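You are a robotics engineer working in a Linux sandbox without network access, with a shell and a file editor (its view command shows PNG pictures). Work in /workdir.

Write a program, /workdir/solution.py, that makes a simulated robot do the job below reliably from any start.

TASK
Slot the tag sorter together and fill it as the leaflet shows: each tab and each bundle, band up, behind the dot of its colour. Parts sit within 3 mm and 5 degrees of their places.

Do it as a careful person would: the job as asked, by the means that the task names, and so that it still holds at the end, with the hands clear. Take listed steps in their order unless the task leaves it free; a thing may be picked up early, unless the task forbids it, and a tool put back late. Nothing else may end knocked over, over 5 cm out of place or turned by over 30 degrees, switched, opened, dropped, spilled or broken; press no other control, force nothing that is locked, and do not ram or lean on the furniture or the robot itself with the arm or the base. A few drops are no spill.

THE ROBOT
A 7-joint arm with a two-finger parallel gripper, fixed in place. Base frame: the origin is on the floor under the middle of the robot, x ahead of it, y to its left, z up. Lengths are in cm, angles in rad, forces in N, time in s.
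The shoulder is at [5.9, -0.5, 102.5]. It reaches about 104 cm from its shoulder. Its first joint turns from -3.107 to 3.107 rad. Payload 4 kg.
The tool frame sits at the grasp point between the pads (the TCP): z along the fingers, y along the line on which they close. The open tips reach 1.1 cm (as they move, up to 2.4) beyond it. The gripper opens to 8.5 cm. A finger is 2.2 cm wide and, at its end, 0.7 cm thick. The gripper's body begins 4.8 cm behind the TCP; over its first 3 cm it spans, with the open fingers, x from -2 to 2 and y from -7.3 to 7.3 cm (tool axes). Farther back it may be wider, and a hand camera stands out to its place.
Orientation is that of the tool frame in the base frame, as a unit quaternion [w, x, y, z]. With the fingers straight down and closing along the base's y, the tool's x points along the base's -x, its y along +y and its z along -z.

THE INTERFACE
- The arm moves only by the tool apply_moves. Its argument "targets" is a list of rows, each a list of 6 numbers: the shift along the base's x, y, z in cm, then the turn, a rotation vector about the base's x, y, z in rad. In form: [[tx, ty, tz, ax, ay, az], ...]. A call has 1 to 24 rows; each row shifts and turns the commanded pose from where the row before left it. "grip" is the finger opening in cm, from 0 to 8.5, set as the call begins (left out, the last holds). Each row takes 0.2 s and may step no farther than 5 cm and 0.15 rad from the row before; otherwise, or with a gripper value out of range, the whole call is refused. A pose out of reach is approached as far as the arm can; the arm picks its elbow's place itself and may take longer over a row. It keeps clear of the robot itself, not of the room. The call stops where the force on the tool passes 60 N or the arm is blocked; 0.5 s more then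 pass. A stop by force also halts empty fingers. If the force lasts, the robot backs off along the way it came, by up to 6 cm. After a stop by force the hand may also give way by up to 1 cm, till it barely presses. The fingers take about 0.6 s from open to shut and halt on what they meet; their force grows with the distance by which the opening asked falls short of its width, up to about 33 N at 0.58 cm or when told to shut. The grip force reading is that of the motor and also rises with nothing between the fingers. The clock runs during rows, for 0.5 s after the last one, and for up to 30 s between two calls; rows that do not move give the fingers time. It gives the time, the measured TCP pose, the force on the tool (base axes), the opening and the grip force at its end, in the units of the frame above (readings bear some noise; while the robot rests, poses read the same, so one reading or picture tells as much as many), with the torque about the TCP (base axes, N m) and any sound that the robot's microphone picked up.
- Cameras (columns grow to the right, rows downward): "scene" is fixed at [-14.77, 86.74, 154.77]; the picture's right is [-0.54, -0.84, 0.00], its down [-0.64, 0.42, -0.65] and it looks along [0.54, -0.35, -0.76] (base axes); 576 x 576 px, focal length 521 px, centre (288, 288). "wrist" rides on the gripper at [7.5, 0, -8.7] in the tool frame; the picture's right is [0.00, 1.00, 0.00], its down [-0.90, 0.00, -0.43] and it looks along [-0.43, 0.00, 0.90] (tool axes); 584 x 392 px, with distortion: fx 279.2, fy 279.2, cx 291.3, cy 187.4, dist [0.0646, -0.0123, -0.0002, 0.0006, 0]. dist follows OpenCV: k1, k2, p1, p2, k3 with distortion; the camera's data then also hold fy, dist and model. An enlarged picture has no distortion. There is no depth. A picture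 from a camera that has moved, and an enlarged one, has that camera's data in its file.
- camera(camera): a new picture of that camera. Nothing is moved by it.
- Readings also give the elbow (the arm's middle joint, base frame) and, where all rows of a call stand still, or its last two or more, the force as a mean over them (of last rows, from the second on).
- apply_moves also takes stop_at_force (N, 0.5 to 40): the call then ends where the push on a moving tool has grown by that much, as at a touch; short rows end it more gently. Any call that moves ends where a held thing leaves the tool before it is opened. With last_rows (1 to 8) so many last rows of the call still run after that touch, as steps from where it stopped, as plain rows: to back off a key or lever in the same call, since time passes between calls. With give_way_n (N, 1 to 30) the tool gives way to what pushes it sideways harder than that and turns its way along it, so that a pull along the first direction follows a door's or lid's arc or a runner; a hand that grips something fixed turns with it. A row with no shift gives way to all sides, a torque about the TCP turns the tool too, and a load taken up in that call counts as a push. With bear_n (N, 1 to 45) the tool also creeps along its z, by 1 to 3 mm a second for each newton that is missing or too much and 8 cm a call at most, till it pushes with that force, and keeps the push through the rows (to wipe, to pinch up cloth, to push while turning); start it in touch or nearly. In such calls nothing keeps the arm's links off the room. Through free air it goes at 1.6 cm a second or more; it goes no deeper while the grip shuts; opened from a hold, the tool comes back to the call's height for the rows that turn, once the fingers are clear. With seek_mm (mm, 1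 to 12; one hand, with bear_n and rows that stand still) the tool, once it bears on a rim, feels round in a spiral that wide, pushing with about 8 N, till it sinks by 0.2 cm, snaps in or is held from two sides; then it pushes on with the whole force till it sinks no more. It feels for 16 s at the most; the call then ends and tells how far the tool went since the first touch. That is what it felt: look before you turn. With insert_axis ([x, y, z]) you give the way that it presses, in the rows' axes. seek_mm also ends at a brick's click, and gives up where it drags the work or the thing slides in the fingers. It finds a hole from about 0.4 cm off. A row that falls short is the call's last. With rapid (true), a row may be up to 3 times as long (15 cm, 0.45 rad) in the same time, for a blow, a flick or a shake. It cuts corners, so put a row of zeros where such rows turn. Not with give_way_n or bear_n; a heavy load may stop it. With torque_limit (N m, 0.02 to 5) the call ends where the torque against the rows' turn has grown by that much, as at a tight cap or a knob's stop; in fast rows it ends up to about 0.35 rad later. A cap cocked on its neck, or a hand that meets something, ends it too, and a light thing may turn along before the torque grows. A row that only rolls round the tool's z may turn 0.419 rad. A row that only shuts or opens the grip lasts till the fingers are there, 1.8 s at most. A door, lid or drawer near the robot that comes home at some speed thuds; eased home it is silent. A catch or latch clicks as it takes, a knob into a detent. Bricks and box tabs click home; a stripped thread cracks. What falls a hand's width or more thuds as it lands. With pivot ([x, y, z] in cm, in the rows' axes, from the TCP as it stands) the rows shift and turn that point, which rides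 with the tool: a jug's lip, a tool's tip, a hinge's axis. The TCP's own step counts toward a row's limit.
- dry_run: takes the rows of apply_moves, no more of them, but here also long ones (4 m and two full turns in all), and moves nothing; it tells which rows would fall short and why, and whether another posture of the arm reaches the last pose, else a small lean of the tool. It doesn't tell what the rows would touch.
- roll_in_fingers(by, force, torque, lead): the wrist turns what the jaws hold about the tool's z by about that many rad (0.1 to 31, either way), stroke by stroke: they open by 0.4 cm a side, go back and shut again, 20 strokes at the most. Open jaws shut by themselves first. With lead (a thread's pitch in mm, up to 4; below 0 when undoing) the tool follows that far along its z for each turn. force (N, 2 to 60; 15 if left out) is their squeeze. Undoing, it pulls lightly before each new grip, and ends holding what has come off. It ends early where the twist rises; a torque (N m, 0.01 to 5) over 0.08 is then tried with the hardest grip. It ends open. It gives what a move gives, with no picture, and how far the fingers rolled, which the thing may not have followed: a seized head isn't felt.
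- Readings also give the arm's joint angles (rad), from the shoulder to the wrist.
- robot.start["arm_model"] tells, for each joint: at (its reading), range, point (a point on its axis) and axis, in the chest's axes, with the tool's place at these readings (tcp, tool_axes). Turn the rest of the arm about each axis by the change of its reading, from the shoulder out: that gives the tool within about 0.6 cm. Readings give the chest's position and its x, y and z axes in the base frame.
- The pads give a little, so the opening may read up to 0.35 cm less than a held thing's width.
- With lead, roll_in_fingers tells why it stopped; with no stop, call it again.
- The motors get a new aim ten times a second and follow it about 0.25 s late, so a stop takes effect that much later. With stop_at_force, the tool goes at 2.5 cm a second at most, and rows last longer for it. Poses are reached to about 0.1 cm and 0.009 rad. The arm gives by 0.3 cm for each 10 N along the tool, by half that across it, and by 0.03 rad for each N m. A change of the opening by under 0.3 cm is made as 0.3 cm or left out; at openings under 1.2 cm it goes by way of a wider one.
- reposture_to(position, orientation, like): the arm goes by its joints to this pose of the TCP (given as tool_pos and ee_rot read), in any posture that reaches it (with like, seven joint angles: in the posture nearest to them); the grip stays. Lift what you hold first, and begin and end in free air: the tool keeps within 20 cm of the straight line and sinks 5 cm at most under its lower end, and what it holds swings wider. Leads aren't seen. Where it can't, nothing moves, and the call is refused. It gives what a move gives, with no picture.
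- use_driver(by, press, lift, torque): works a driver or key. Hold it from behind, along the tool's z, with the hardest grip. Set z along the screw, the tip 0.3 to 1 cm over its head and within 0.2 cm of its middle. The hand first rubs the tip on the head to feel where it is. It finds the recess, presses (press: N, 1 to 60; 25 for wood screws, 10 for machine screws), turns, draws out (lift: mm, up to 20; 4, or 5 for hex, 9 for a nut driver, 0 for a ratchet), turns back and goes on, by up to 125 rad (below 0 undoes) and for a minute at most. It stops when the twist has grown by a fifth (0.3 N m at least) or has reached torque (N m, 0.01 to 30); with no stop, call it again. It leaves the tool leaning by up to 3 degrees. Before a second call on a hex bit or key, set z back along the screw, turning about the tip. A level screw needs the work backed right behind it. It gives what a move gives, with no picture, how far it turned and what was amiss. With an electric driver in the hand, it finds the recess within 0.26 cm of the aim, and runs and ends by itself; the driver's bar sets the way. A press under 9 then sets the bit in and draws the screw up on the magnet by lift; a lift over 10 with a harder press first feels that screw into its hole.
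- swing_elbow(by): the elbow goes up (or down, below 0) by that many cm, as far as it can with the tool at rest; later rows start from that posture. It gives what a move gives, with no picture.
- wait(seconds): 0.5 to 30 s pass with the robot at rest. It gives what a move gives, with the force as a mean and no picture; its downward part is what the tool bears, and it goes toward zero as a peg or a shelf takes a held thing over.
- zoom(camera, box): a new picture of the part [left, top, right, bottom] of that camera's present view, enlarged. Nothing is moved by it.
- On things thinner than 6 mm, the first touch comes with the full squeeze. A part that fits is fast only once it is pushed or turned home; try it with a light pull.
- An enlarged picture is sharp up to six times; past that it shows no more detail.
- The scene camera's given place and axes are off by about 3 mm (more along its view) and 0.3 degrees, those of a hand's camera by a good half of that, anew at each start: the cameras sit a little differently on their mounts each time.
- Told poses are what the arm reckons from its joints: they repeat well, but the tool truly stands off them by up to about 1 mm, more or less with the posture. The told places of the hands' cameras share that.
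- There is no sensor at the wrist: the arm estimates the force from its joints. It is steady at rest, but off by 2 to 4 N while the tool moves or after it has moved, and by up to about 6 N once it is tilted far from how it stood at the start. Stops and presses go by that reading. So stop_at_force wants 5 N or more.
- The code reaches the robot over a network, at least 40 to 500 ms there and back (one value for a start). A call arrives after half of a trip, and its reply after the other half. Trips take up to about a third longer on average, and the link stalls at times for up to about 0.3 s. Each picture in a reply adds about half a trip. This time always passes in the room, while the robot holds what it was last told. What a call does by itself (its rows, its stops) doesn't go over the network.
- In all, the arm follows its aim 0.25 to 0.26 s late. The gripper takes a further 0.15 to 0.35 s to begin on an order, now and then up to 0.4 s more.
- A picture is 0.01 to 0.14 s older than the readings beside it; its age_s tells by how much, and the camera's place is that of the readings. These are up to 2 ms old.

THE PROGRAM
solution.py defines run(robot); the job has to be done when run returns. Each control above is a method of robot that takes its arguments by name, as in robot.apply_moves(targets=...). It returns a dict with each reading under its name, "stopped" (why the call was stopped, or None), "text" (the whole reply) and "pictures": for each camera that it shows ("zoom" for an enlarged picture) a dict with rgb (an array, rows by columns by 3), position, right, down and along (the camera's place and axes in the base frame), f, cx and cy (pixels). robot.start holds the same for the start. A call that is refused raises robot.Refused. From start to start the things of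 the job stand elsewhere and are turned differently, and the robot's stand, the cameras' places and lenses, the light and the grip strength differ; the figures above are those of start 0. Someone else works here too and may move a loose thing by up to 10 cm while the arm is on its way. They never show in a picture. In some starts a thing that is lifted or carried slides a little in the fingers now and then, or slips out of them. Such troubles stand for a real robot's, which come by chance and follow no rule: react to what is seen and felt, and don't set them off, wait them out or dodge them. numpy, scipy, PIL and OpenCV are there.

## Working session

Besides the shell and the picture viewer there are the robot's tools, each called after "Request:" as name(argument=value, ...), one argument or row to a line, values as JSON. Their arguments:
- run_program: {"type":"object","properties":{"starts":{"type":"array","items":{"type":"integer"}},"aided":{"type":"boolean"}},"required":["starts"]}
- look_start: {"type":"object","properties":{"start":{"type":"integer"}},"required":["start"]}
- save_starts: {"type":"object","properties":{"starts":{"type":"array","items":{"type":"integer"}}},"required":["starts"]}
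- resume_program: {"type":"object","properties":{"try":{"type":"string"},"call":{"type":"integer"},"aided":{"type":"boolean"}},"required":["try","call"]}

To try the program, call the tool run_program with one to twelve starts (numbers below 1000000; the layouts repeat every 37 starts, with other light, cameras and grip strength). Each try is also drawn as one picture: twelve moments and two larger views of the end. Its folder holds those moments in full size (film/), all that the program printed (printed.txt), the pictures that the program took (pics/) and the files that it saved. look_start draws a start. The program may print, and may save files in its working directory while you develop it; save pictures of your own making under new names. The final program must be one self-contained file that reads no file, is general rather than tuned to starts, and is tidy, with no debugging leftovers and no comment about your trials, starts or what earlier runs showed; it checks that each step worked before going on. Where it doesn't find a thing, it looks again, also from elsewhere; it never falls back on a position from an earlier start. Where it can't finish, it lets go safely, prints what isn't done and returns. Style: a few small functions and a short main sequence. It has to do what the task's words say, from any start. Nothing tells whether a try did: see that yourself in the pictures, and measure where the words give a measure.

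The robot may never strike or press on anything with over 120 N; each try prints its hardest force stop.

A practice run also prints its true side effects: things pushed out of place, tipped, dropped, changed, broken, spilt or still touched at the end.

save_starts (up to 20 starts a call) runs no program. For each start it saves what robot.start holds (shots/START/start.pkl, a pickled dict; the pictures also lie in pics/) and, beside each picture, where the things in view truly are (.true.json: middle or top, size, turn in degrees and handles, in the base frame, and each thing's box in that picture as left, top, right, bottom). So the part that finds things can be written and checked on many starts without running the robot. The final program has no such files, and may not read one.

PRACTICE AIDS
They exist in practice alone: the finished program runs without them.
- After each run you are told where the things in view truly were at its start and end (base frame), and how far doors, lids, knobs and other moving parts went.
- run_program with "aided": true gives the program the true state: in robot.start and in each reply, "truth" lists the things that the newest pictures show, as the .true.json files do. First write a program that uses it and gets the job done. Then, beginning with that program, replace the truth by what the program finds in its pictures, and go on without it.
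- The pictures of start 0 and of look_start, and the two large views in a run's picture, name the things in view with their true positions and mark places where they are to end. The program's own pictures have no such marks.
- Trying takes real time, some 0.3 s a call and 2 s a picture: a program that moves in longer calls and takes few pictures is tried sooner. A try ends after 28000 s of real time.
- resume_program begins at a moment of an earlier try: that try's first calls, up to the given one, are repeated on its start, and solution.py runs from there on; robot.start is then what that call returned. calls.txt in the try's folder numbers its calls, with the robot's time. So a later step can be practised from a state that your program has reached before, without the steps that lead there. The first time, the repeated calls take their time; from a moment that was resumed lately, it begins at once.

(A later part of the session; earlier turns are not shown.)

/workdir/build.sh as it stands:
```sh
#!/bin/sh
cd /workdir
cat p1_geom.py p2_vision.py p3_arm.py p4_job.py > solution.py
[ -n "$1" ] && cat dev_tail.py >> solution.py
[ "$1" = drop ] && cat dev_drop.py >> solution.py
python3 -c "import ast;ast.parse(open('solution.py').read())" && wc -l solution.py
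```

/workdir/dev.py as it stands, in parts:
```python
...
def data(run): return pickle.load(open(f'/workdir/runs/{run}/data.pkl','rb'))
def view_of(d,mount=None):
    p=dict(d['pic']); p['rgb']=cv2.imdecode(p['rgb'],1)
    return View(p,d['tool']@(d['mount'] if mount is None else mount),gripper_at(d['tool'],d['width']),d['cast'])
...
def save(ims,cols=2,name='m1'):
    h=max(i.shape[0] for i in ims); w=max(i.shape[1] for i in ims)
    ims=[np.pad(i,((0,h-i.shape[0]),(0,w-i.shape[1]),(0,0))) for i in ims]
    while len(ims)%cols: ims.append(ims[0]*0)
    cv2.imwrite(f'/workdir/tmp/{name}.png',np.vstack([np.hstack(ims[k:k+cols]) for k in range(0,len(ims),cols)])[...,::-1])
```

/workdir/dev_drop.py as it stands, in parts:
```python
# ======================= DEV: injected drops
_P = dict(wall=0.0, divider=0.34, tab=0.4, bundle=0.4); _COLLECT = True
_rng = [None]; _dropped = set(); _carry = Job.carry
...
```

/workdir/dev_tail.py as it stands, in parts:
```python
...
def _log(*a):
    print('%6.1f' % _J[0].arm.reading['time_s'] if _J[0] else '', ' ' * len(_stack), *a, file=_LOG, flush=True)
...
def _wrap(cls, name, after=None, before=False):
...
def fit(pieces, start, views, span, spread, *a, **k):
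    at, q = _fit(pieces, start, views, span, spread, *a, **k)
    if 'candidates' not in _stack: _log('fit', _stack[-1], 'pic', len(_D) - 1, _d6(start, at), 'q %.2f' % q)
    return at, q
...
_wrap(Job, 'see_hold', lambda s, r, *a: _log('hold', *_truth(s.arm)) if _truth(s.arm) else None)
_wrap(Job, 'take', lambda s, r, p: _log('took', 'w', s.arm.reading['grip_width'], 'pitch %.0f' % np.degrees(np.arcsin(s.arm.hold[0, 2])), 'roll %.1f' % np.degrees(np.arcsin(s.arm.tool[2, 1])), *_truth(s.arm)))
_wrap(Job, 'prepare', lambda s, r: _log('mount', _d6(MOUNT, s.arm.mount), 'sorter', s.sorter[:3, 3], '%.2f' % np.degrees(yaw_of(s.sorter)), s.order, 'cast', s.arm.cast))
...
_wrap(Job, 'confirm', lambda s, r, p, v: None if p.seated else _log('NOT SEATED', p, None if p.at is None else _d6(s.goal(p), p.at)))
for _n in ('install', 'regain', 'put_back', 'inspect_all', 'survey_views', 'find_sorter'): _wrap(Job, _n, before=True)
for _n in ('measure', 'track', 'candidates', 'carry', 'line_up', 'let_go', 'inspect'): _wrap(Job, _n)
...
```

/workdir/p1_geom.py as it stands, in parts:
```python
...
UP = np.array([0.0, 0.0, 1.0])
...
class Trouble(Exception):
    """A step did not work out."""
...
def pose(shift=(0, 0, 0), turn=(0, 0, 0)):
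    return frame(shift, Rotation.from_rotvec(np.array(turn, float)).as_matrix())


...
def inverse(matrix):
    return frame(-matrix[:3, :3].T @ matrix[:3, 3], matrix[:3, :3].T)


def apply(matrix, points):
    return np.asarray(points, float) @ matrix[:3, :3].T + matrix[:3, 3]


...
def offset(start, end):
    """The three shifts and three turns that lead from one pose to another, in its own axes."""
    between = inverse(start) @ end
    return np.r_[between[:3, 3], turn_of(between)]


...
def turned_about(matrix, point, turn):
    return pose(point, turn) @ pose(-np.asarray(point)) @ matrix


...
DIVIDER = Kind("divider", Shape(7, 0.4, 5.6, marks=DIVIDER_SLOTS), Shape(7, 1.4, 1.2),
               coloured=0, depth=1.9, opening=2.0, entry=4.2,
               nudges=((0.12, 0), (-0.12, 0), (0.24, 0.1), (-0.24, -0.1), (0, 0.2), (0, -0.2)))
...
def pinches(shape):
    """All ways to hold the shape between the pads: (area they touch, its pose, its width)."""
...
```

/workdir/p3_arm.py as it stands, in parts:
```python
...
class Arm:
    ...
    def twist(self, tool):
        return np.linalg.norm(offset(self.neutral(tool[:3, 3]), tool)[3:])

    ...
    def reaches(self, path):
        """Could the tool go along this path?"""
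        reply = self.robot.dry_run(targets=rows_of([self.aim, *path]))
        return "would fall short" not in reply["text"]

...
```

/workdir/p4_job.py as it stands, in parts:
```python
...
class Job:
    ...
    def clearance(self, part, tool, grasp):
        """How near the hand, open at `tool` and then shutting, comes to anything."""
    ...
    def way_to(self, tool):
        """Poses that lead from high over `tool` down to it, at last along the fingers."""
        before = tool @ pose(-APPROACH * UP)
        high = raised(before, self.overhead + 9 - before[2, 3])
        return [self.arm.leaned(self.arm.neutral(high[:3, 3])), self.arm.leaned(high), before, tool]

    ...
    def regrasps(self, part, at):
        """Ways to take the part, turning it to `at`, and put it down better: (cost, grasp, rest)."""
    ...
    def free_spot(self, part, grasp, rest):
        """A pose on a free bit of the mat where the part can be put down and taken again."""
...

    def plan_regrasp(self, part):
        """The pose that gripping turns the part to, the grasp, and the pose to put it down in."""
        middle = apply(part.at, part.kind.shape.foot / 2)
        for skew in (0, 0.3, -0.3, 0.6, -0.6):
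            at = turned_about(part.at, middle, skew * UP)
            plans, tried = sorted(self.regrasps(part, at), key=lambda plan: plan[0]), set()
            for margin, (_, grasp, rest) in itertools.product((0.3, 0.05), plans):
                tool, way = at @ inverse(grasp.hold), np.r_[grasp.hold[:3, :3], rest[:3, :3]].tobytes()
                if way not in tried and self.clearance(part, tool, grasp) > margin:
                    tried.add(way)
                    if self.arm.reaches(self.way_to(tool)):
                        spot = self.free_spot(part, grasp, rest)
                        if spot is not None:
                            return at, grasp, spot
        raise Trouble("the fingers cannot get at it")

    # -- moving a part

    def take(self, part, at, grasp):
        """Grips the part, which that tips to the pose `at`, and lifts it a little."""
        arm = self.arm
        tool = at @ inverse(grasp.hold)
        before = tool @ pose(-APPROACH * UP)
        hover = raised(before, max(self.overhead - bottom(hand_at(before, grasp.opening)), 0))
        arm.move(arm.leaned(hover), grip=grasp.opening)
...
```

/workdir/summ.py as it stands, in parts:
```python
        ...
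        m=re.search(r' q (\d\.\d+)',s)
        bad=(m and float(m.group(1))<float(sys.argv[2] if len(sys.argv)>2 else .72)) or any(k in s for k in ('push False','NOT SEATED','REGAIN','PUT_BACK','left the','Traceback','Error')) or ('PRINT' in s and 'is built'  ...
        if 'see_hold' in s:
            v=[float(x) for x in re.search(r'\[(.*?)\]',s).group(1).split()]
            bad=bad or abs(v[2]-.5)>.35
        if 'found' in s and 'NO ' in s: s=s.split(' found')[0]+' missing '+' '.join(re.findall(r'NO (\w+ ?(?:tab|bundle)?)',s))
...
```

```bash
cd /workdir && python3 - <<'E'
s=open('p4_job.py').read()
a=s.index('    def plan_regrasp('); b=s.index('    # -- moving a part')
s=s[:a]+'''    def plan_regrasp(self, part):
        """The pose that gripping turns the part to, the grasp, and the pose to put it down in."""
        middle = apply(part.at, part.kind.shape.foot / 2)
        for skew, margin in ((0, 0.3), (0, 0.05), (0.3, 0.05), (-0.3, 0.05), (0.6, 0.05),
                             (-0.6, 0.05), (0, -0.15)):
            at, tried = turned_about(part.at, middle, skew * UP), set()
            for _, grasp, rest in sorted(self.regrasps(part, at), key=lambda plan: plan[0]):
                tool, way = at @ inverse(grasp.hold), np.r_[grasp.hold[:3, :3], rest[:3, :3]].tobytes()
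                if way not in tried and self.clearance(part, tool, grasp) > margin:
                    tried.add(way)
                    if self.arm.reaches(self.way_to(tool)):
                        spot = self.free_spot(part, grasp, rest)
                        if spot is not None:
                            return at, grasp, spot
        raise Trouble("the fingers cannot get at it")

'''+s[b:]
open('p4_job.py','w').write(s)
s=open('dev_tail.py').read()
s=s.replace("_wrap(Job, 'take', lambda s, r, p: _log(","_wrap(Job, 'take', lambda s, r, p, *a: _log(")
s=s.replace("if 'candidates' not in _stack: _log(","if 'candidates' not in _stack and 'hunt' not in _stack: _log(")
s=s.replace("for _n in ('install',",'''def _where(s, p, at): return '' if at is None else 'uvz %s up %s' % (offset(s.mat, at @ pose(p.kind.shape.foot / 2))[:3], at[2, :3])
_wrap(Job, 'hunt', lambda s, r, p, pt: _log('HUNT', p, 'at', apply(inverse(s.mat), pt)[:2], 'pic', len(_D) - 1, '->', _where(s, p, r), 'wide', _Q[-2 if r is not None else -1], 'close', _Q[-1] if r is not None else ''))
_Q = []; _bf = best_fits
def best_fits(*a, **k):
    r = _bf(*a, **k); _Q.append(np.array([q for q, _ in r[:4]])); return r
def _pr(s, r, p):
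    at, g, spot = r; t = at @ inverse(g.hold); d = spot @ inverse(g.hold)
    _log('REGRASP w %.1f open %.1f skew %.1f tilt %.0f->%.0f twist %.1f->%.1f' % (g.width, g.opening, np.linalg.norm(offset(at, p.at)[3:]), np.degrees(np.arccos(-t[2, 2])), np.degrees(np.arccos(-d[2, 2])), s.arm.twist(t), s.arm.twist(d)), 'area', [a for a, h, _ in pinches(p.kind.shape) if h is g.hold], 'to', _where(s, p, spot))
_wrap(Job, 'plan_regrasp', _pr)
_wrap(Job, 'plan_grasp', lambda s, r, p: _log('NARROW', r[1].opening) if r and r[1].opening != p.kind.opening else None)
_wrap(Arm, 'reaches', lambda s, r, p: None if r else _log('dry no'))
_wrap(Job, 'stand_up', before=True)
for _n in ('install',''')
open('dev_tail.py','w').write(s)
s=open('dev_drop.py').read()
s=s.replace("_COLLECT = True","_COLLECT = False").replace("divider=0.34, tab=0.4, bundle=0.4","divider=0.34, tab=0.5, bundle=0.5")
open('dev_drop.py','w').write(s)
s=open('summ.py').read()
s=s.replace("'Traceback','Error')","'Traceback','Error','DROP','HUNT','REGRASP','NARROW')").replace("abs(v[2]-.5)>.35","abs(v[2]-.7)>.35").replace("s[:135]","s[:175]")
open('summ.py','w').write(s)
E
./build.sh drop
```

```text
1500 solution.py
```

Request:
run_program(
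  starts=[17,18],
  aided=true,
)

```text
start 17: the program ran to its end; ended at 2855 s after 1388 calls; force stops 0; side effects: none; picture: runs/019_start17/film.png
truly, at the start (base frame, cm): long wall middle [47.0, 44.9, 77.1], turned -45.0 degrees; long wall middle [49.9, 47.7, 77.1], turned -45.0 degrees; divider middle [17.1, 50.1, 77.4], turned -45.0 degrees; divider middle [11.0, 56.2, 77.4], turned -45.0 degrees; divider middle [20.2, 53.2, 77.4], turned -45.0 degrees; divider middle [14.1, 59.3, 77.4], turned -45.0 degrees; divider middle [23.3, 56.3, 77.4], turned -45.0 degrees; divider middle [17.2, 62.4, 77.4], turned -45.0 degrees; blue size tab middle [38.8, 30.9, 76.2], turned 20.0 degrees; blue tag bundle middle [62.5, 12.6, 79.1], turned -45.0 degrees; yellow size tab middle [25.5, 41.7, 76.6], turned -45.0 degrees; yellow tag bundle middle [66.5, 16.5, 79.1], turned -45.0 degrees; red size tab middle [43.8, 23.3, 76.6], turned -45.0 degrees; red tag bundle middle [58.5, 8.6, 79.1], turned -45.0 degrees; green size tab middle [30.1, 37.1, 76.6], turned -45.0 degrees; green tag bundle middle [56.4, 18.7, 79.1], turned -45.0 degrees
truly, at the end (base frame, cm): long wall middle [40.0, 38.0, 78.1], turned -45.0 degrees; long wall middle [42.7, 40.6, 78.1], turned -45.0 degrees; divider middle [29.7, 51.0, 79.2], turned -135.0 degrees; divider middle [39.0, 41.6, 79.2], turned -135.0 degrees; divider middle [28.0, 68.3, 77.4], turned 135.0 degrees; divider middle [15.6, 67.8, 75.3], turned 83.0 degrees; divider middle [43.7, 37.0, 79.2], turned -135.0 degrees; divider middle [53.0, 27.6, 79.2], turned -135.0 degrees; blue size tab middle [38.8, 30.9, 76.2], turned 20.0 degrees; blue tag bundle middle [62.5, 12.6, 79.1], turned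 -45.0 degrees; yellow size tab middle [25.5, 41.7, 76.6], turned -45.0 degrees; yellow tag bundle middle [66.5, 16.5, 79.1], turned -45.0 degrees; red size tab middle [43.8, 23.3, 76.6], turned -45.0 degrees; red tag bundle middle [58.5, 8.6, 79.1], turned -45.0 degrees; green size tab middle [30.1, 37.1, 76.6], turned -45.0 degrees; green tag bundle middle [56.4, 18.7, 79.1], turned -45.0 degrees
divider: it slipped out of the fingers
divider: the fingers cannot get at it
divider: the fingers cannot get at it
divider: it slipped out of the fingers
divider: it slipped out of the fingers
divider: it slipped out of the fingers
divider: it slipped out of the fingers
divider: it slipped out of the fingers
divider: the fingers did not close on its faces
Stopped: it is not to be found anywhere
Not in place: divider, divider, blue tab, yellow tab, red tab, green tab, purple tab, blue bundle, yellow bundle, red bundle, green bundle, purple bundle

start 18: the program ran to its end; ended at 2043 s after 1240 calls; force stops 0; side effects: none; picture: runs/019_start18/film.png
truly, at the start (base frame, cm): long wall middle [47.0, 59.0, 77.1], turned -45.0 degrees; long wall middle [49.9, 61.9, 77.1], turned -45.0 degrees; divider middle [17.1, 64.2, 77.4], turned -45.0 degrees; divider middle [11.0, 70.4, 77.4], turned -45.0 degrees; divider middle [20.2, 67.3, 77.4], turned -45.0 degrees; divider middle [14.1, 73.5, 77.4], turned -45.0 degrees; divider middle [23.3, 70.4, 77.4], turned -45.0 degrees; divider middle [17.2, 76.6, 77.4], turned -45.0 degrees; blue size tab middle [37.7, 42.5, 76.2], turned 130.0 degrees; blue tag bundle middle [62.5, 26.7, 79.1], turned -45.0 degrees; yellow size tab middle [25.5, 55.9, 76.6], turned -45.0 degrees; yellow tag bundle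 middle [66.5, 30.7, 79.1], turned -45.0 degrees; red size tab middle [43.8, 37.5, 76.6], turned -45.0 degrees; red tag bundle middle [58.5, 22.8, 79.1], turned -45.0 degrees; green size tab middle [30.1, 51.3, 76.6], turned -45.0 degrees; green tag bundle middle [56.4, 32.8, 79.1], turned -45.0 degrees
truly, at the end (base frame, cm): long wall middle [40.1, 52.1, 78.1], turned -45.0 degrees; long wall middle [42.8, 54.7, 78.1], turned -45.0 degrees; divider middle [29.7, 65.1, 79.2], turned -135.0 degrees; divider middle [39.1, 55.7, 79.2], turned 45.0 degrees; divider middle [70.4, 40.0, 74.8], turned 45.0 degrees; divider middle [27.9, 82.5, 74.8], turned 46.0 degrees; divider middle [43.7, 51.1, 79.2], turned -135.0 degrees; divider middle [53.1, 41.7, 79.2], turned -135.0 degrees; blue size tab middle [37.7, 42.5, 76.2], turned 130.0 degrees; blue tag bundle middle [62.5, 26.7, 79.1], turned -45.0 degrees; yellow size tab middle [25.5, 55.9, 76.6], turned -45.0 degrees; yellow tag bundle middle [66.5, 30.7, 79.1], turned -45.0 degrees; red size tab middle [43.9, 37.5, 76.6], turned -45.0 degrees; red tag bundle middle [58.6, 22.8, 79.1], turned -45.0 degrees; green size tab middle [30.1, 51.3, 76.6], turned -45.0 degrees; green tag bundle middle [56.4, 32.8, 79.1], turned -45.0 degrees
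divider: it slipped out of the fingers
divider: it slipped out of the fingers
divider: it slipped out of the fingers
divider: it slipped out of the fingers
Stopped: gave up on the divider
Not in place: divider, divider, blue tab, yellow tab, red tab, green tab, purple tab, blue bundle, yellow bundle, red bundle, green bundle, purple bundle
```

```bash
cd /workdir && grep -E "INSTALL div|DROP|HUNT|REGRASP|PRINT|took|dry no|rows.*(left the|block)" runs/019_start17/log.txt | sed 's/  */ /g' | cut -c1-230 | head -90
```

```text
 90.1 took w 0.4 pitch 0 roll -0.0 truth long wall [ 0.07 0.07 -0.06] 0
 125.5 took w 0.4 pitch 0 roll 0.0 truth long wall [-0.01 0.02 -0.02] 0
 144.7 INSTALL divider
 162.3 took w 0.4 pitch 0 roll 0.1 truth divider [-0. 0.03 0.12] 0
 183.7 INSTALL divider
 201.8 took w 0.4 pitch -0 roll -0.1 truth divider [-0.05 0.04 -0.02] 0
 204.7 DROP divider at [-21.39 -3.75 13.2 ]
 208.8 PRINT divider: it slipped out of the fingers
 214.3 INSTALL divider
 290.5 HUNT divider at [-21.24 -3.85] pic 39 -> uvz [-22.08 -3.78 3.69] up [-0.31 0.03 -0.95] wide [0.95 0.95 0.95 0.91] close [0.78 0.77]
 294.6 dry no
 294.6 PRINT divider: the fingers cannot get at it
 376.4 INSTALL divider
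 448.8 HUNT divider at [-21.25 -4. ] pic 51 -> uvz [-22.05 -3.83 3.68] up [-0.31 0.02 -0.95] wide [0.96 0.96 0.96 0.91] close [0.8 0.79]
 452.8 dry no
 452.8 PRINT divider: the fingers cannot get at it
 530.9 INSTALL divider
 547.6 took w 0.4 pitch 0 roll -0.0 truth divider [-0.03 -0.07 -0.04] 0
 551.0 DROP divider at [-25.62 -7.75 13.14]
 555.5 PRINT divider: it slipped out of the fingers
 561.3 INSTALL divider
 633.0 HUNT divider at [-26.56 -7.35] pic 65 -> uvz [-25.88 -7.18 2.77] up [ 0. -0.01 1. ] wide [0.93 0.93 0.93 0.85] close [0.73 0.7 ]
 644.3 took w 0.4 pitch 0 roll 0.2 truth divider [ 0.05 0.02 -0.02] 0
 665.0 INSTALL divider
 683.4 took w 0.4 pitch -0 roll 0.0 truth divider [ 0.04 -0.04 -0.04] 0
 686.1 DROP divider at [-27.83 -3.76 13.15]
 690.3 PRINT divider: it slipped out of the fingers
 696.4 INSTALL divider
 760.5 HUNT divider at [-27.86 -4.47] pic 81 -> uvz [-22.56 -6.11 1.33] up [-0. -1. 0.01] wide [0.89 0.88 0.88 0.77] close [0.79 0.67]
 764.6 REGRASP w 7.0 open 8.0 skew 0.0 tilt 44->45 twist 1.4->1.9 area [np.float64(0.09)] to uvz [18. 11. 2.8] up [0. 0. 1.]
 791.4 took w 7.01 pitch -45 roll 0.2 truth divider [-0.05 -0.09 -0.13] 90
 806.5 rows ['stand_up', 'move'] stopped in row 5: the held thing left th left [1.13 0. 1.68] F [-2.1, 0.4, 0.6] w 1.83 q [0.714, 1.136, -0.494, 1.007, 1.22, 1.494, 0.976] elbow [35.1, 24.49, 120.51] tcp [60.9, 35.32, 84.76] 5: th
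 806.5 PRINT divider: it slipped out of the fingers
 814.9 INSTALL divider
 880.0 HUNT divider at [11.31 8.47] pic 93 -> uvz [20.37 10.93 0.14] up [ 0. 1. -0.] wide [0.97 0.97 0.96 0.88] close [0.85 0.74]
 883.7 REGRASP w 7.0 open 8.0 skew 0.0 tilt 30->60 twist 1.4->1.5 area [np.float64(0.21)] to uvz [30. 11. 2.8] up [0. 0. 1.]
 898.1 took w 7.01 pitch 60 roll 0.0 truth divider [-0.01 -0.02 -0.02] 90
 906.2 rows ['stand_up', 'move'] stopped in row 3: the held thing left th left [ 0.03 -0.22 0.21] F [-1.0, -0.4, 1.1] w 1.52 q [0.363, 0.887, -0.393, 0.822, 0.457, 1.354, -0.421] elbow [36.51, 11.01, 129.3] tcp [66.98, 29.03, 96.1
 906.2 PRINT divider: it slipped out of the fingers
 910.5 INSTALL divider
 929.0 took w 0.4 pitch -0 roll 0.0 truth divider [-0.09 -0.03 -0.06] 0
 951.0 INSTALL divider
 976.3 REGRASP w 7.0 open 8.0 skew 0.0 tilt 1->0 twist 0.5->0.1 area [np.float64(1.12)] to uvz [-24. 8. 2.8] up [0. 0. 1.]
 991.9 took w 7.01 pitch 0 roll 0.1 truth divider [-0.03 0.01 -0.08] 0
1008.3 INSTALL divider
1074.3 HUNT divider at [-24. 8.] pic 111 -> uvz [-23.88 8.01 2.72] up [ 0. -0. 1.] wide [0.92 0.88 0.68 0.66] close [0.81 0.79]
1087.2 took w 0.4 pitch 0 roll -0.0 truth divider [-0.04 0.02 0.08] 0
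1089.8 DROP divider at [-22.83 7.65 13.11]
1093.8 PRINT divider: it slipped out of the fingers
1101.1 INSTALL divider
1173.7 HUNT divider at [-21.48 7.34] pic 123 -> uvz [-22.88 7.71 2.78] up [0. 0. 1.] wide [0.95 0.94 0.94 0.89] close [0.88 0.83]
1187.3 took w 0.4 pitch 0 roll 0.1 truth divider [ 0.02 -0.04 -0.04] 0
1210.0 INSTALL divider
1235.5 HUNT divider at [-21.21 -4.11] pic 131 -> wide [0.73 0.7 0.7 0.7 ] close 
1285.1 HUNT divider at [-21.21 -4.07] pic 139 -> wide [0.76 0.72 0.7 0.68] close 
1411.2 HUNT divider at [-30. -7.] pic 163 -> wide [0.64 0.63 0.62 0.6 ] close 
1447.9 HUNT divider at [-10. -7.] pic 169 -> wide [0.72 0.69 0.68 0.68] close 
1489.8 HUNT divider at [10. -7.] pic 175 -> wide [0.74 0.73 0.72 0.7 ] close 
1532.9 HUNT divider at [30. -7.] pic 181 -> wide [0.7 0.68 0.68 0.68] close 
1576.1 HUNT divider at [-30. 11.] pic 187 -> wide [0.71 0.68 0.66 0.66] close 
1671.8 HUNT divider at [-10. 11.] pic 199 -> uvz [-14.58 2.12 6. ] up [0. 0.32 0.95] wide [0.8 0.8 0.78 0.75] close [0.53 0.52]
1683.2 PRINT divider: the fingers did not close on its faces
1690.6 INSTALL divider
1716.0 HUNT divider at [-14.56 3.11] pic 205 -> wide [0.73 0.73 0.72 0.71] close 
1770.8 HUNT divider at [-14.57 3.02] pic 213 -> wide [0.76 0.74 0.69 0.69] close 
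1903.7 HUNT divider at [-30. -7.] pic 237 -> wide [0.68 0.66 0.63 0.62] close 
1945.2 HUNT divider at [-10. -7.] pic 243 -> wide [0.71 0.71 0.71 0.71] close 
1987.1 HUNT divider at [10. -7.] pic 249 -> wide [0.72 0.72 0.69 0.68] close 
2025.7 HUNT divider at [30. -7.] pic 255 -> wide [0.77 0.69 0.68 0.67] close 
2065.6 HUNT divider at [-30. 11.] pic 261 -> wide [0.7 0.68 0.66 0.65] close 
2107.3 HUNT divider at [-10. 11.] pic 267 -> wide [0.77 0.76 0.73 0.73] close 
2150.5 HUNT divider at [10. 11.] pic 273 -> wide [0.76 0.73 0.72 0.71] close 
2225.5 HUNT divider at [30. 11.] pic 285 -> uvz [26.08 12.22 0.15] up [0. 1. 0.03] wide [0.95 0.94 0.94 0.81] close [0.8 0.66]
2228.8 REGRASP w 7.0 open 8.0 skew 0.0 tilt 1->0 twist 0.0->1.9 area [np.float64(0.88)] to uvz [24. 14. 0.3] up [0. 1. 0.]
2241.4 took w 7.01 pitch 90 roll -0.2 truth divider [-0.1 0.07 0.03] 90
2265.7 INSTALL divider
2325.5 HUNT divider at [21.2 14. ] pic 297 -> uvz [24. 13.93 0.11] up [-0. -1. -0.] wide [0.95 0.94 0.94 0.83] close [0.84 0.76]
2329.0 dry no
2329.0 dry no
2329.0 REGRASP w 7.0 open 8.0 skew 0.0 tilt 45->45 twist 1.5->2.7 area [np.float64(0.15)] to uvz [-30. 11. 2.8] up [0. 0. 1.]
2345.6 took w 7.01 pitch -45 roll -0.1 truth divider [-0.03 -0.03 -0.05] 90
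2379.4 INSTALL divider
2406.0 HUNT divider at [24.76 10.88] pic 303 -> wide [0.68 0.67 0.66 0.65] close 
2532.5 HUNT divider at [-30. -7.] pic 325 -> wide [0.67 0.65 0.63 0.62] close 
2569.9 HUNT divider at [-10. -7.] pic 331 -> wide [0.72 0.71 0.71 0.71] close 
2614.7 HUNT divider at [10. -7.] pic 337 -> wide [0.72 0.7 0.69 0.65] close 
2656.7 HUNT divider at [30. -7.] pic 343 -> wide [0.68 0.66 0.66 0.65] close 
2702.2 HUNT divider at [-30. 11.] pic 349 -> wide [0.71 0.69 0.67 0.67] close 
2748.4 HUNT divider at [-10. 11.] pic 355 -> wide [0.77 0.72 0.71 0.71] close 
2794.2 HUNT divider at [10. 11.] pic 361 -> wide [0.72 0.71 0.71 0.71] close 
```

```bash
cd /workdir && ls -l --time-style=full-iso solution.py runs/019_start17/log.txt runs/019_start18/log.txt | cut -c30-; tail -1 runs/019_start17/log.txt; tail -1 runs/019_start18/log.txt; grep -E "DROP|HUNT|REGRASP|PRINT|took w [57]|dry no|rows.*(left the|block|stand_up)" runs/019_start18/log.txt | sed 's/  */ /g; s/np.float64//' | cut -c1-190 | head -70
```

```text
4 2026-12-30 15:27:09.597480466 +0000 runs/019_start17/log.txt
4 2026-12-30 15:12:36.513652005 +0000 runs/019_start18/log.txt
5 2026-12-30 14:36:26.305352105 +0000 solution.py
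2855.1  cpu 761 s, 368 pictures
2042.9  cpu 274 s, 258 pictures
 192.3 DROP divider at [-16.5 -2.54 13.16]
 196.0 PRINT divider: it slipped out of the fingers
 270.9 HUNT divider at [-17.22 -2.48] pic 39 -> uvz [-11.94 -4.08 3.03] up [0.83 0.56 0. ] wide [0.96 0.96 0.95 0.83] close [0.94 0.81]
 274.8 dry no
 274.8 REGRASP w 5.6 open 6.6 skew 0.0 tilt 26->30 twist 0.6->3.0 area [(0.53)] to uvz [24. 17. 0.67] up [0. 1. 0.]
 292.6 took w 5.6 pitch 0 roll 0.1 truth divider [0.08 0.01 0.03] 90
 312.1 rows ['stand_up', 'feel'] stopped in row 9: the force on the tool left [0.37 0.03 0.39] F [1.3, 0.6, 0.4] w 5.6
 381.5 HUNT divider at [21.2 17. ] pic 51 -> uvz [24. 17.01 0.21] up [-0. -1. 0.] wide [0.91 0.91 0.9 0.79] close [0.88 0.78]
 385.2 REGRASP w 5.6 open 6.6 skew 0.0 tilt 15->15 twist 0.3->0.3 area [(0.46)] to uvz [30. 11. 0.38] up [ 0. -1. 0.]
 396.0 took w 5.6 pitch -0 roll -0.1 truth divider [-0.04 -0.07 -0.05] 90
 405.8 rows ['stand_up', 'feel'] None left [-0.26 -0.08 0.36] F [-0.5, 0.2, 5.6] w 5.6
 433.6 DROP divider at [-25.45 -7.41 13.16]
 436.9 PRINT divider: it slipped out of the fingers
 500.4 HUNT divider at [-26.18 -7.25] pic 65 -> uvz [-26. -9.34 1.45] up [ 0. -1. -0.] wide [0.93 0.92 0.92 0.74] close [0.93 0.78]
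 503.6 dry no
 503.6 dry no
 503.6 dry no
 503.6 REGRASP w 7.0 open 8.0 skew 0.0 tilt 60->30 twist 1.3->2.3 area [(0.47)] to uvz [24. 8. 2.8] up [0. 0. 1.]
 521.5 took w 7.0 pitch -30 roll 0.0 truth divider [ 0.01 0.01 -0.11] 90
 539.5 rows ['stand_up', 'feel'] stopped in row 9: the force on the tool left [ 0.3 -0.02 0.67] F [1.2, 1.1, -0.6] w 7.0
 608.2 HUNT divider at [24. 8.] pic 77 -> uvz [24.07 8.09 2.85] up [-0. 0. 1.] wide [0.94 0.94 0.9 0.85] close [0.95 0.87]
 699.0 DROP divider at [-29.63 -4.3 13.14]
 702.4 PRINT divider: it slipped out of the fingers
 765.7 HUNT divider at [-28.96 -4.65] pic 97 -> uvz [-29.67 -7.73 1.44] up [ 0. -1. 0.] wide [0.92 0.92 0.92 0.74] close [0.89 0.73]
 768.8 dry no
 768.8 dry no
 768.8 REGRASP w 7.0 open 8.0 skew 0.0 tilt 45->45 twist 2.5->1.2 area [(0.55)] to uvz [18. 14. 2.8] up [0. 0. 1.]
 787.2 took w 7.0 pitch 45 roll 0.0 truth divider [-0.01 -0.04 -0.02] 90
 805.9 rows ['stand_up', 'feel'] stopped in row 9: the force on the tool left [-0.47 0.01 0.46] F [2.3, -0.1, 0.2] w 7.0
 873.0 HUNT divider at [18. 14.] pic 109 -> uvz [20.65 15.56 0.25] up [-0. 1. 0.] wide [0.93 0.92 0.92 0.79] close [0.91 0.77]
 876.8 dry no
 876.8 REGRASP w 5.6 open 6.6 skew 0.0 tilt 45->45 twist 1.0->0.9 area [(0.15)] to uvz [-24. 14. 0.31] up [0. 1. 0.]
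 892.3 took w 5.6 pitch 0 roll -0.0 truth divider [-0.03 -0. -0.01] 90
 907.8 rows ['stand_up', 'feel'] stopped in row 9: the force on the tool left [-0.36 -0.11 0.32] F [1.3, 1.2, 1.4] w 5.6
1011.9 HUNT divider at [27.2 11. ] pic 125 -> uvz [30.14 11.19 0.25] up [-0. -1. 0.] wide [0.89 0.89 0.89 0.77] close [0.91 0.81]
1015.1 REGRASP w 5.6 open 6.6 skew 0.0 tilt 15->15 twist 0.3->0.3 area [(0.46)] to uvz [30. 11. 0.38] up [ 0. -1. 0.]
1026.9 took w 5.6 pitch -0 roll -0.0 truth divider [ 0.03 0.01 -0.06] 90
1036.6 rows ['stand_up', 'feel'] None left [-0.26 -0.05 0.41] F [-0.5, 0.6, 5.0] w 5.6
1101.5 HUNT divider at [27.2 11. ] pic 137 -> uvz [30.13 11.25 0.23] up [-0. -1. -0.] wide [0.93 0.92 0.92 0.81] close [0.9 0.8]
1104.9 REGRASP w 5.6 open 6.6 skew 0.0 tilt 15->15 twist 0.3->0.3 area [(0.46)] to uvz [30. 11. 0.38] up [ 0. -1. 0.]
1115.6 took w 5.6 pitch -0 roll 0.0 truth divider [ 0.07 -0.06 -0.04] 90
1125.2 rows ['stand_up', 'feel'] None left [-0.16 -0.06 0.41] F [-2.1, -0.7, 5.8] w 5.6
1191.9 HUNT divider at [27.2 11. ] pic 149 -> uvz [30.06 11.14 0.25] up [-0. -1. 0.] wide [0.93 0.93 0.93 0.81] close [0.91 0.82]
1195.0 REGRASP w 5.6 open 6.6 skew 0.0 tilt 15->15 twist 0.3->0.3 area [(0.46)] to uvz [30. 11. 0.38] up [ 0. -1. 0.]
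1206.7 took w 5.6 pitch -0 roll 0.0 truth divider [-0.04 -0.01 -0.1 ] 90
1217.5 rows ['stand_up', 'feel'] stopped in row 9: the force on the tool left [-0.14 -0.04 0.47] F [0.5, 0.3, 0.5] w 5.6
1282.1 HUNT divider at [-21.2 14. ] pic 161 -> uvz [-23.89 14.05 0.23] up [-0. 1. 0.] wide [0.89 0.89 0.89 0.77] close [0.91 0.78]
1285.7 REGRASP w 5.6 open 6.6 skew 0.0 tilt 30->30 twist 0.7->0.7 area [(0.21)] to uvz [-24. 14. 0.32] up [0. 1. 0.]
1297.2 took w 5.6 pitch 0 roll 0.2 truth divider [0.06 0.1 0.08] 90
1308.8 rows ['stand_up', 'feel'] stopped in row 9: the force on the tool left [-0.19 0.08 0.45] F [1.0, 0.6, 0.8] w 5.6
1375.2 HUNT divider at [-21.2 14. ] pic 173 -> uvz [-24.07 14.01 0.21] up [-0. 1. 0.] wide [0.92 0.92 0.92 0.79] close [0.87 0.76]
1379.2 REGRASP w 5.6 open 6.6 skew 0.0 tilt 30->30 twist 0.7->0.7 area [(0.21)] to uvz [-24. 14. 0.32] up [0. 1. 0.]
1391.3 took w 5.6 pitch 0 roll 0.3 truth divider [0.13 0.07 0.08] 90
1401.7 rows ['stand_up', 'feel'] None left [-0.23 -0. 0.41] F [-0.1, -0.6, 5.0] w 5.6
1467.0 HUNT divider at [-21.2 14. ] pic 185 -> uvz [-24.01 14.04 0.23] up [-0. 1. -0.] wide [0.92 0.92 0.92 0.8 ] close [0.92 0.8 ]
1471.0 REGRASP w 5.6 open 6.6 skew 0.0 tilt 30->30 twist 0.7->0.7 area [(0.18)] to uvz [-30. 11. 0.3] up [0. 1. 0.]
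1482.9 rows ['take', 'move'] stopped in row 4: the held thing left th left [-0. -0.04 0.08] F [1.1, 0.7, -1.9] w 3.4 q [1.157, 1.382, -0.869, 0.559, 1.285, 1.047, -0.937] elbow [23.3, 37.4, 
1482.9 PRINT divider: it slipped out of the fingers
1551.5 HUNT divider at [27.2 11. ] pic 197 -> uvz [30. 11. 0.26] up [ 0. -1. 0.] wide [0.93 0.93 0.93 0.8 ] close [0.9 0.8]
1554.8 REGRASP w 5.6 open 6.6 skew 0.0 tilt 15->15 twist 0.4->0.3 area [(0.56)] to uvz [30. 14. 0.45] up [ 0. -1. 0.]
1566.4 took w 5.56 pitch -0 roll -0.3 truth divider [-0.04 -0.05 -0.1 ] 90
1577.0 rows ['stand_up', 'feel'] stopped in row 9: the force on the tool left [-0.13 -0.02 0.36] F [0.9, 1.1, -0.3] w 5.56
1641.0 HUNT divider at [27.2 14. ] pic 209 -> uvz [30.05 14.06 0.25] up [-0.01 -1. 0. ] wide [0.92 0.91 0.91 0.79] close [0.89 0.81]
1644.5 REGRASP w 5.6 open 6.6 skew 0.0 tilt 15->15 twist 0.3->0.3 area [(0.56)] to uvz [30. 14. 0.45] up [ 0. -1. 0.]
1655.1 took w 5.6 pitch -0 roll -0.0 truth divider [ 0.02 -0.03 -0.08] 90
1666.1 rows ['stand_up', 'feel'] None left [-0.17 0.01 0.37] F [0.6, 0.1, 3.3] w 5.6
1672.9 rows ['stand_up', 'move'] None left [ 0.07 0.03 -0.22] F [1.5, 0.5, -0.1] w 6.56
1731.5 HUNT divider at [27.2 14. ] pic 221 -> uvz [29.98 14.15 0.27] up [-0. -1. -0.] wide [0.91 0.9 0.9 0.79] close [0.91 0.8 ]
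1734.8 REGRASP w 5.6 open 6.6 skew 0.0 tilt 15->15 twist 0.3->0.3 area [(0.46)] to uvz [30. 11. 0.38] up [ 0. -1. 0.]
1746.1 took w 5.6 pitch -0 roll -0.0 truth divider [-0.1 -0.01 -0.1 ] 90
```

```bash
cd /workdir
python3 - <<'E'
exec(open('dev.py').read())
ims=[]
for r,I in (('019_start17',(34,35,37,38)),('019_start18',(72,104))):
    D=data(r)
    for i in I: ims.append(cv2.resize(view_of(D[i]).rgb.astype(np.uint8),(500,336),interpolation=cv2.INTER_AREA))
save(ims,3)
E
sed -n '/ 787.2 /,/ 873.0 /p' runs/019_start18/log.txt | sed 's/  */ /g' | cut -c1-200 | head; grep -n "80[0-9]\.\|81[0-3]\." runs/019_start18/calls.txt | cut -c1-200 | head -12
```

```text
 787.2 took w 7.0 pitch 45 roll 0.0 truth divider [-0.01 -0.04 -0.02] 90
 805.9 rows ['stand_up', 'feel'] stopped in row 9: the force on the tool left [-0.47 0.01 0.46] F [2.3, -0.1, 0.2] w 7.0
 813.5 INSTALL divider
 873.0 HUNT divider at [18. 14.] pic 109 -> uvz [20.65 15.56 0.25] up [-0. 1. 0.] wide [0.93 0.92 0.92 0.79] close [0.91 0.77]
486:486 801.3 s apply_moves
487:487 803.3 s apply_moves
488:488 805.9 s apply_moves
489:489 807.7 s apply_moves
490:490 809.0 s apply_moves
491:491 810.9 s apply_moves
492:492 813.5 s apply_moves
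1090:1090 1802.6 s apply_moves
1091:1091 1803.8 s wait
1092:1092 1804.0 s zoom
1093:1093 1806.2 s apply_moves
1094:1094 1807.4 s wait
```

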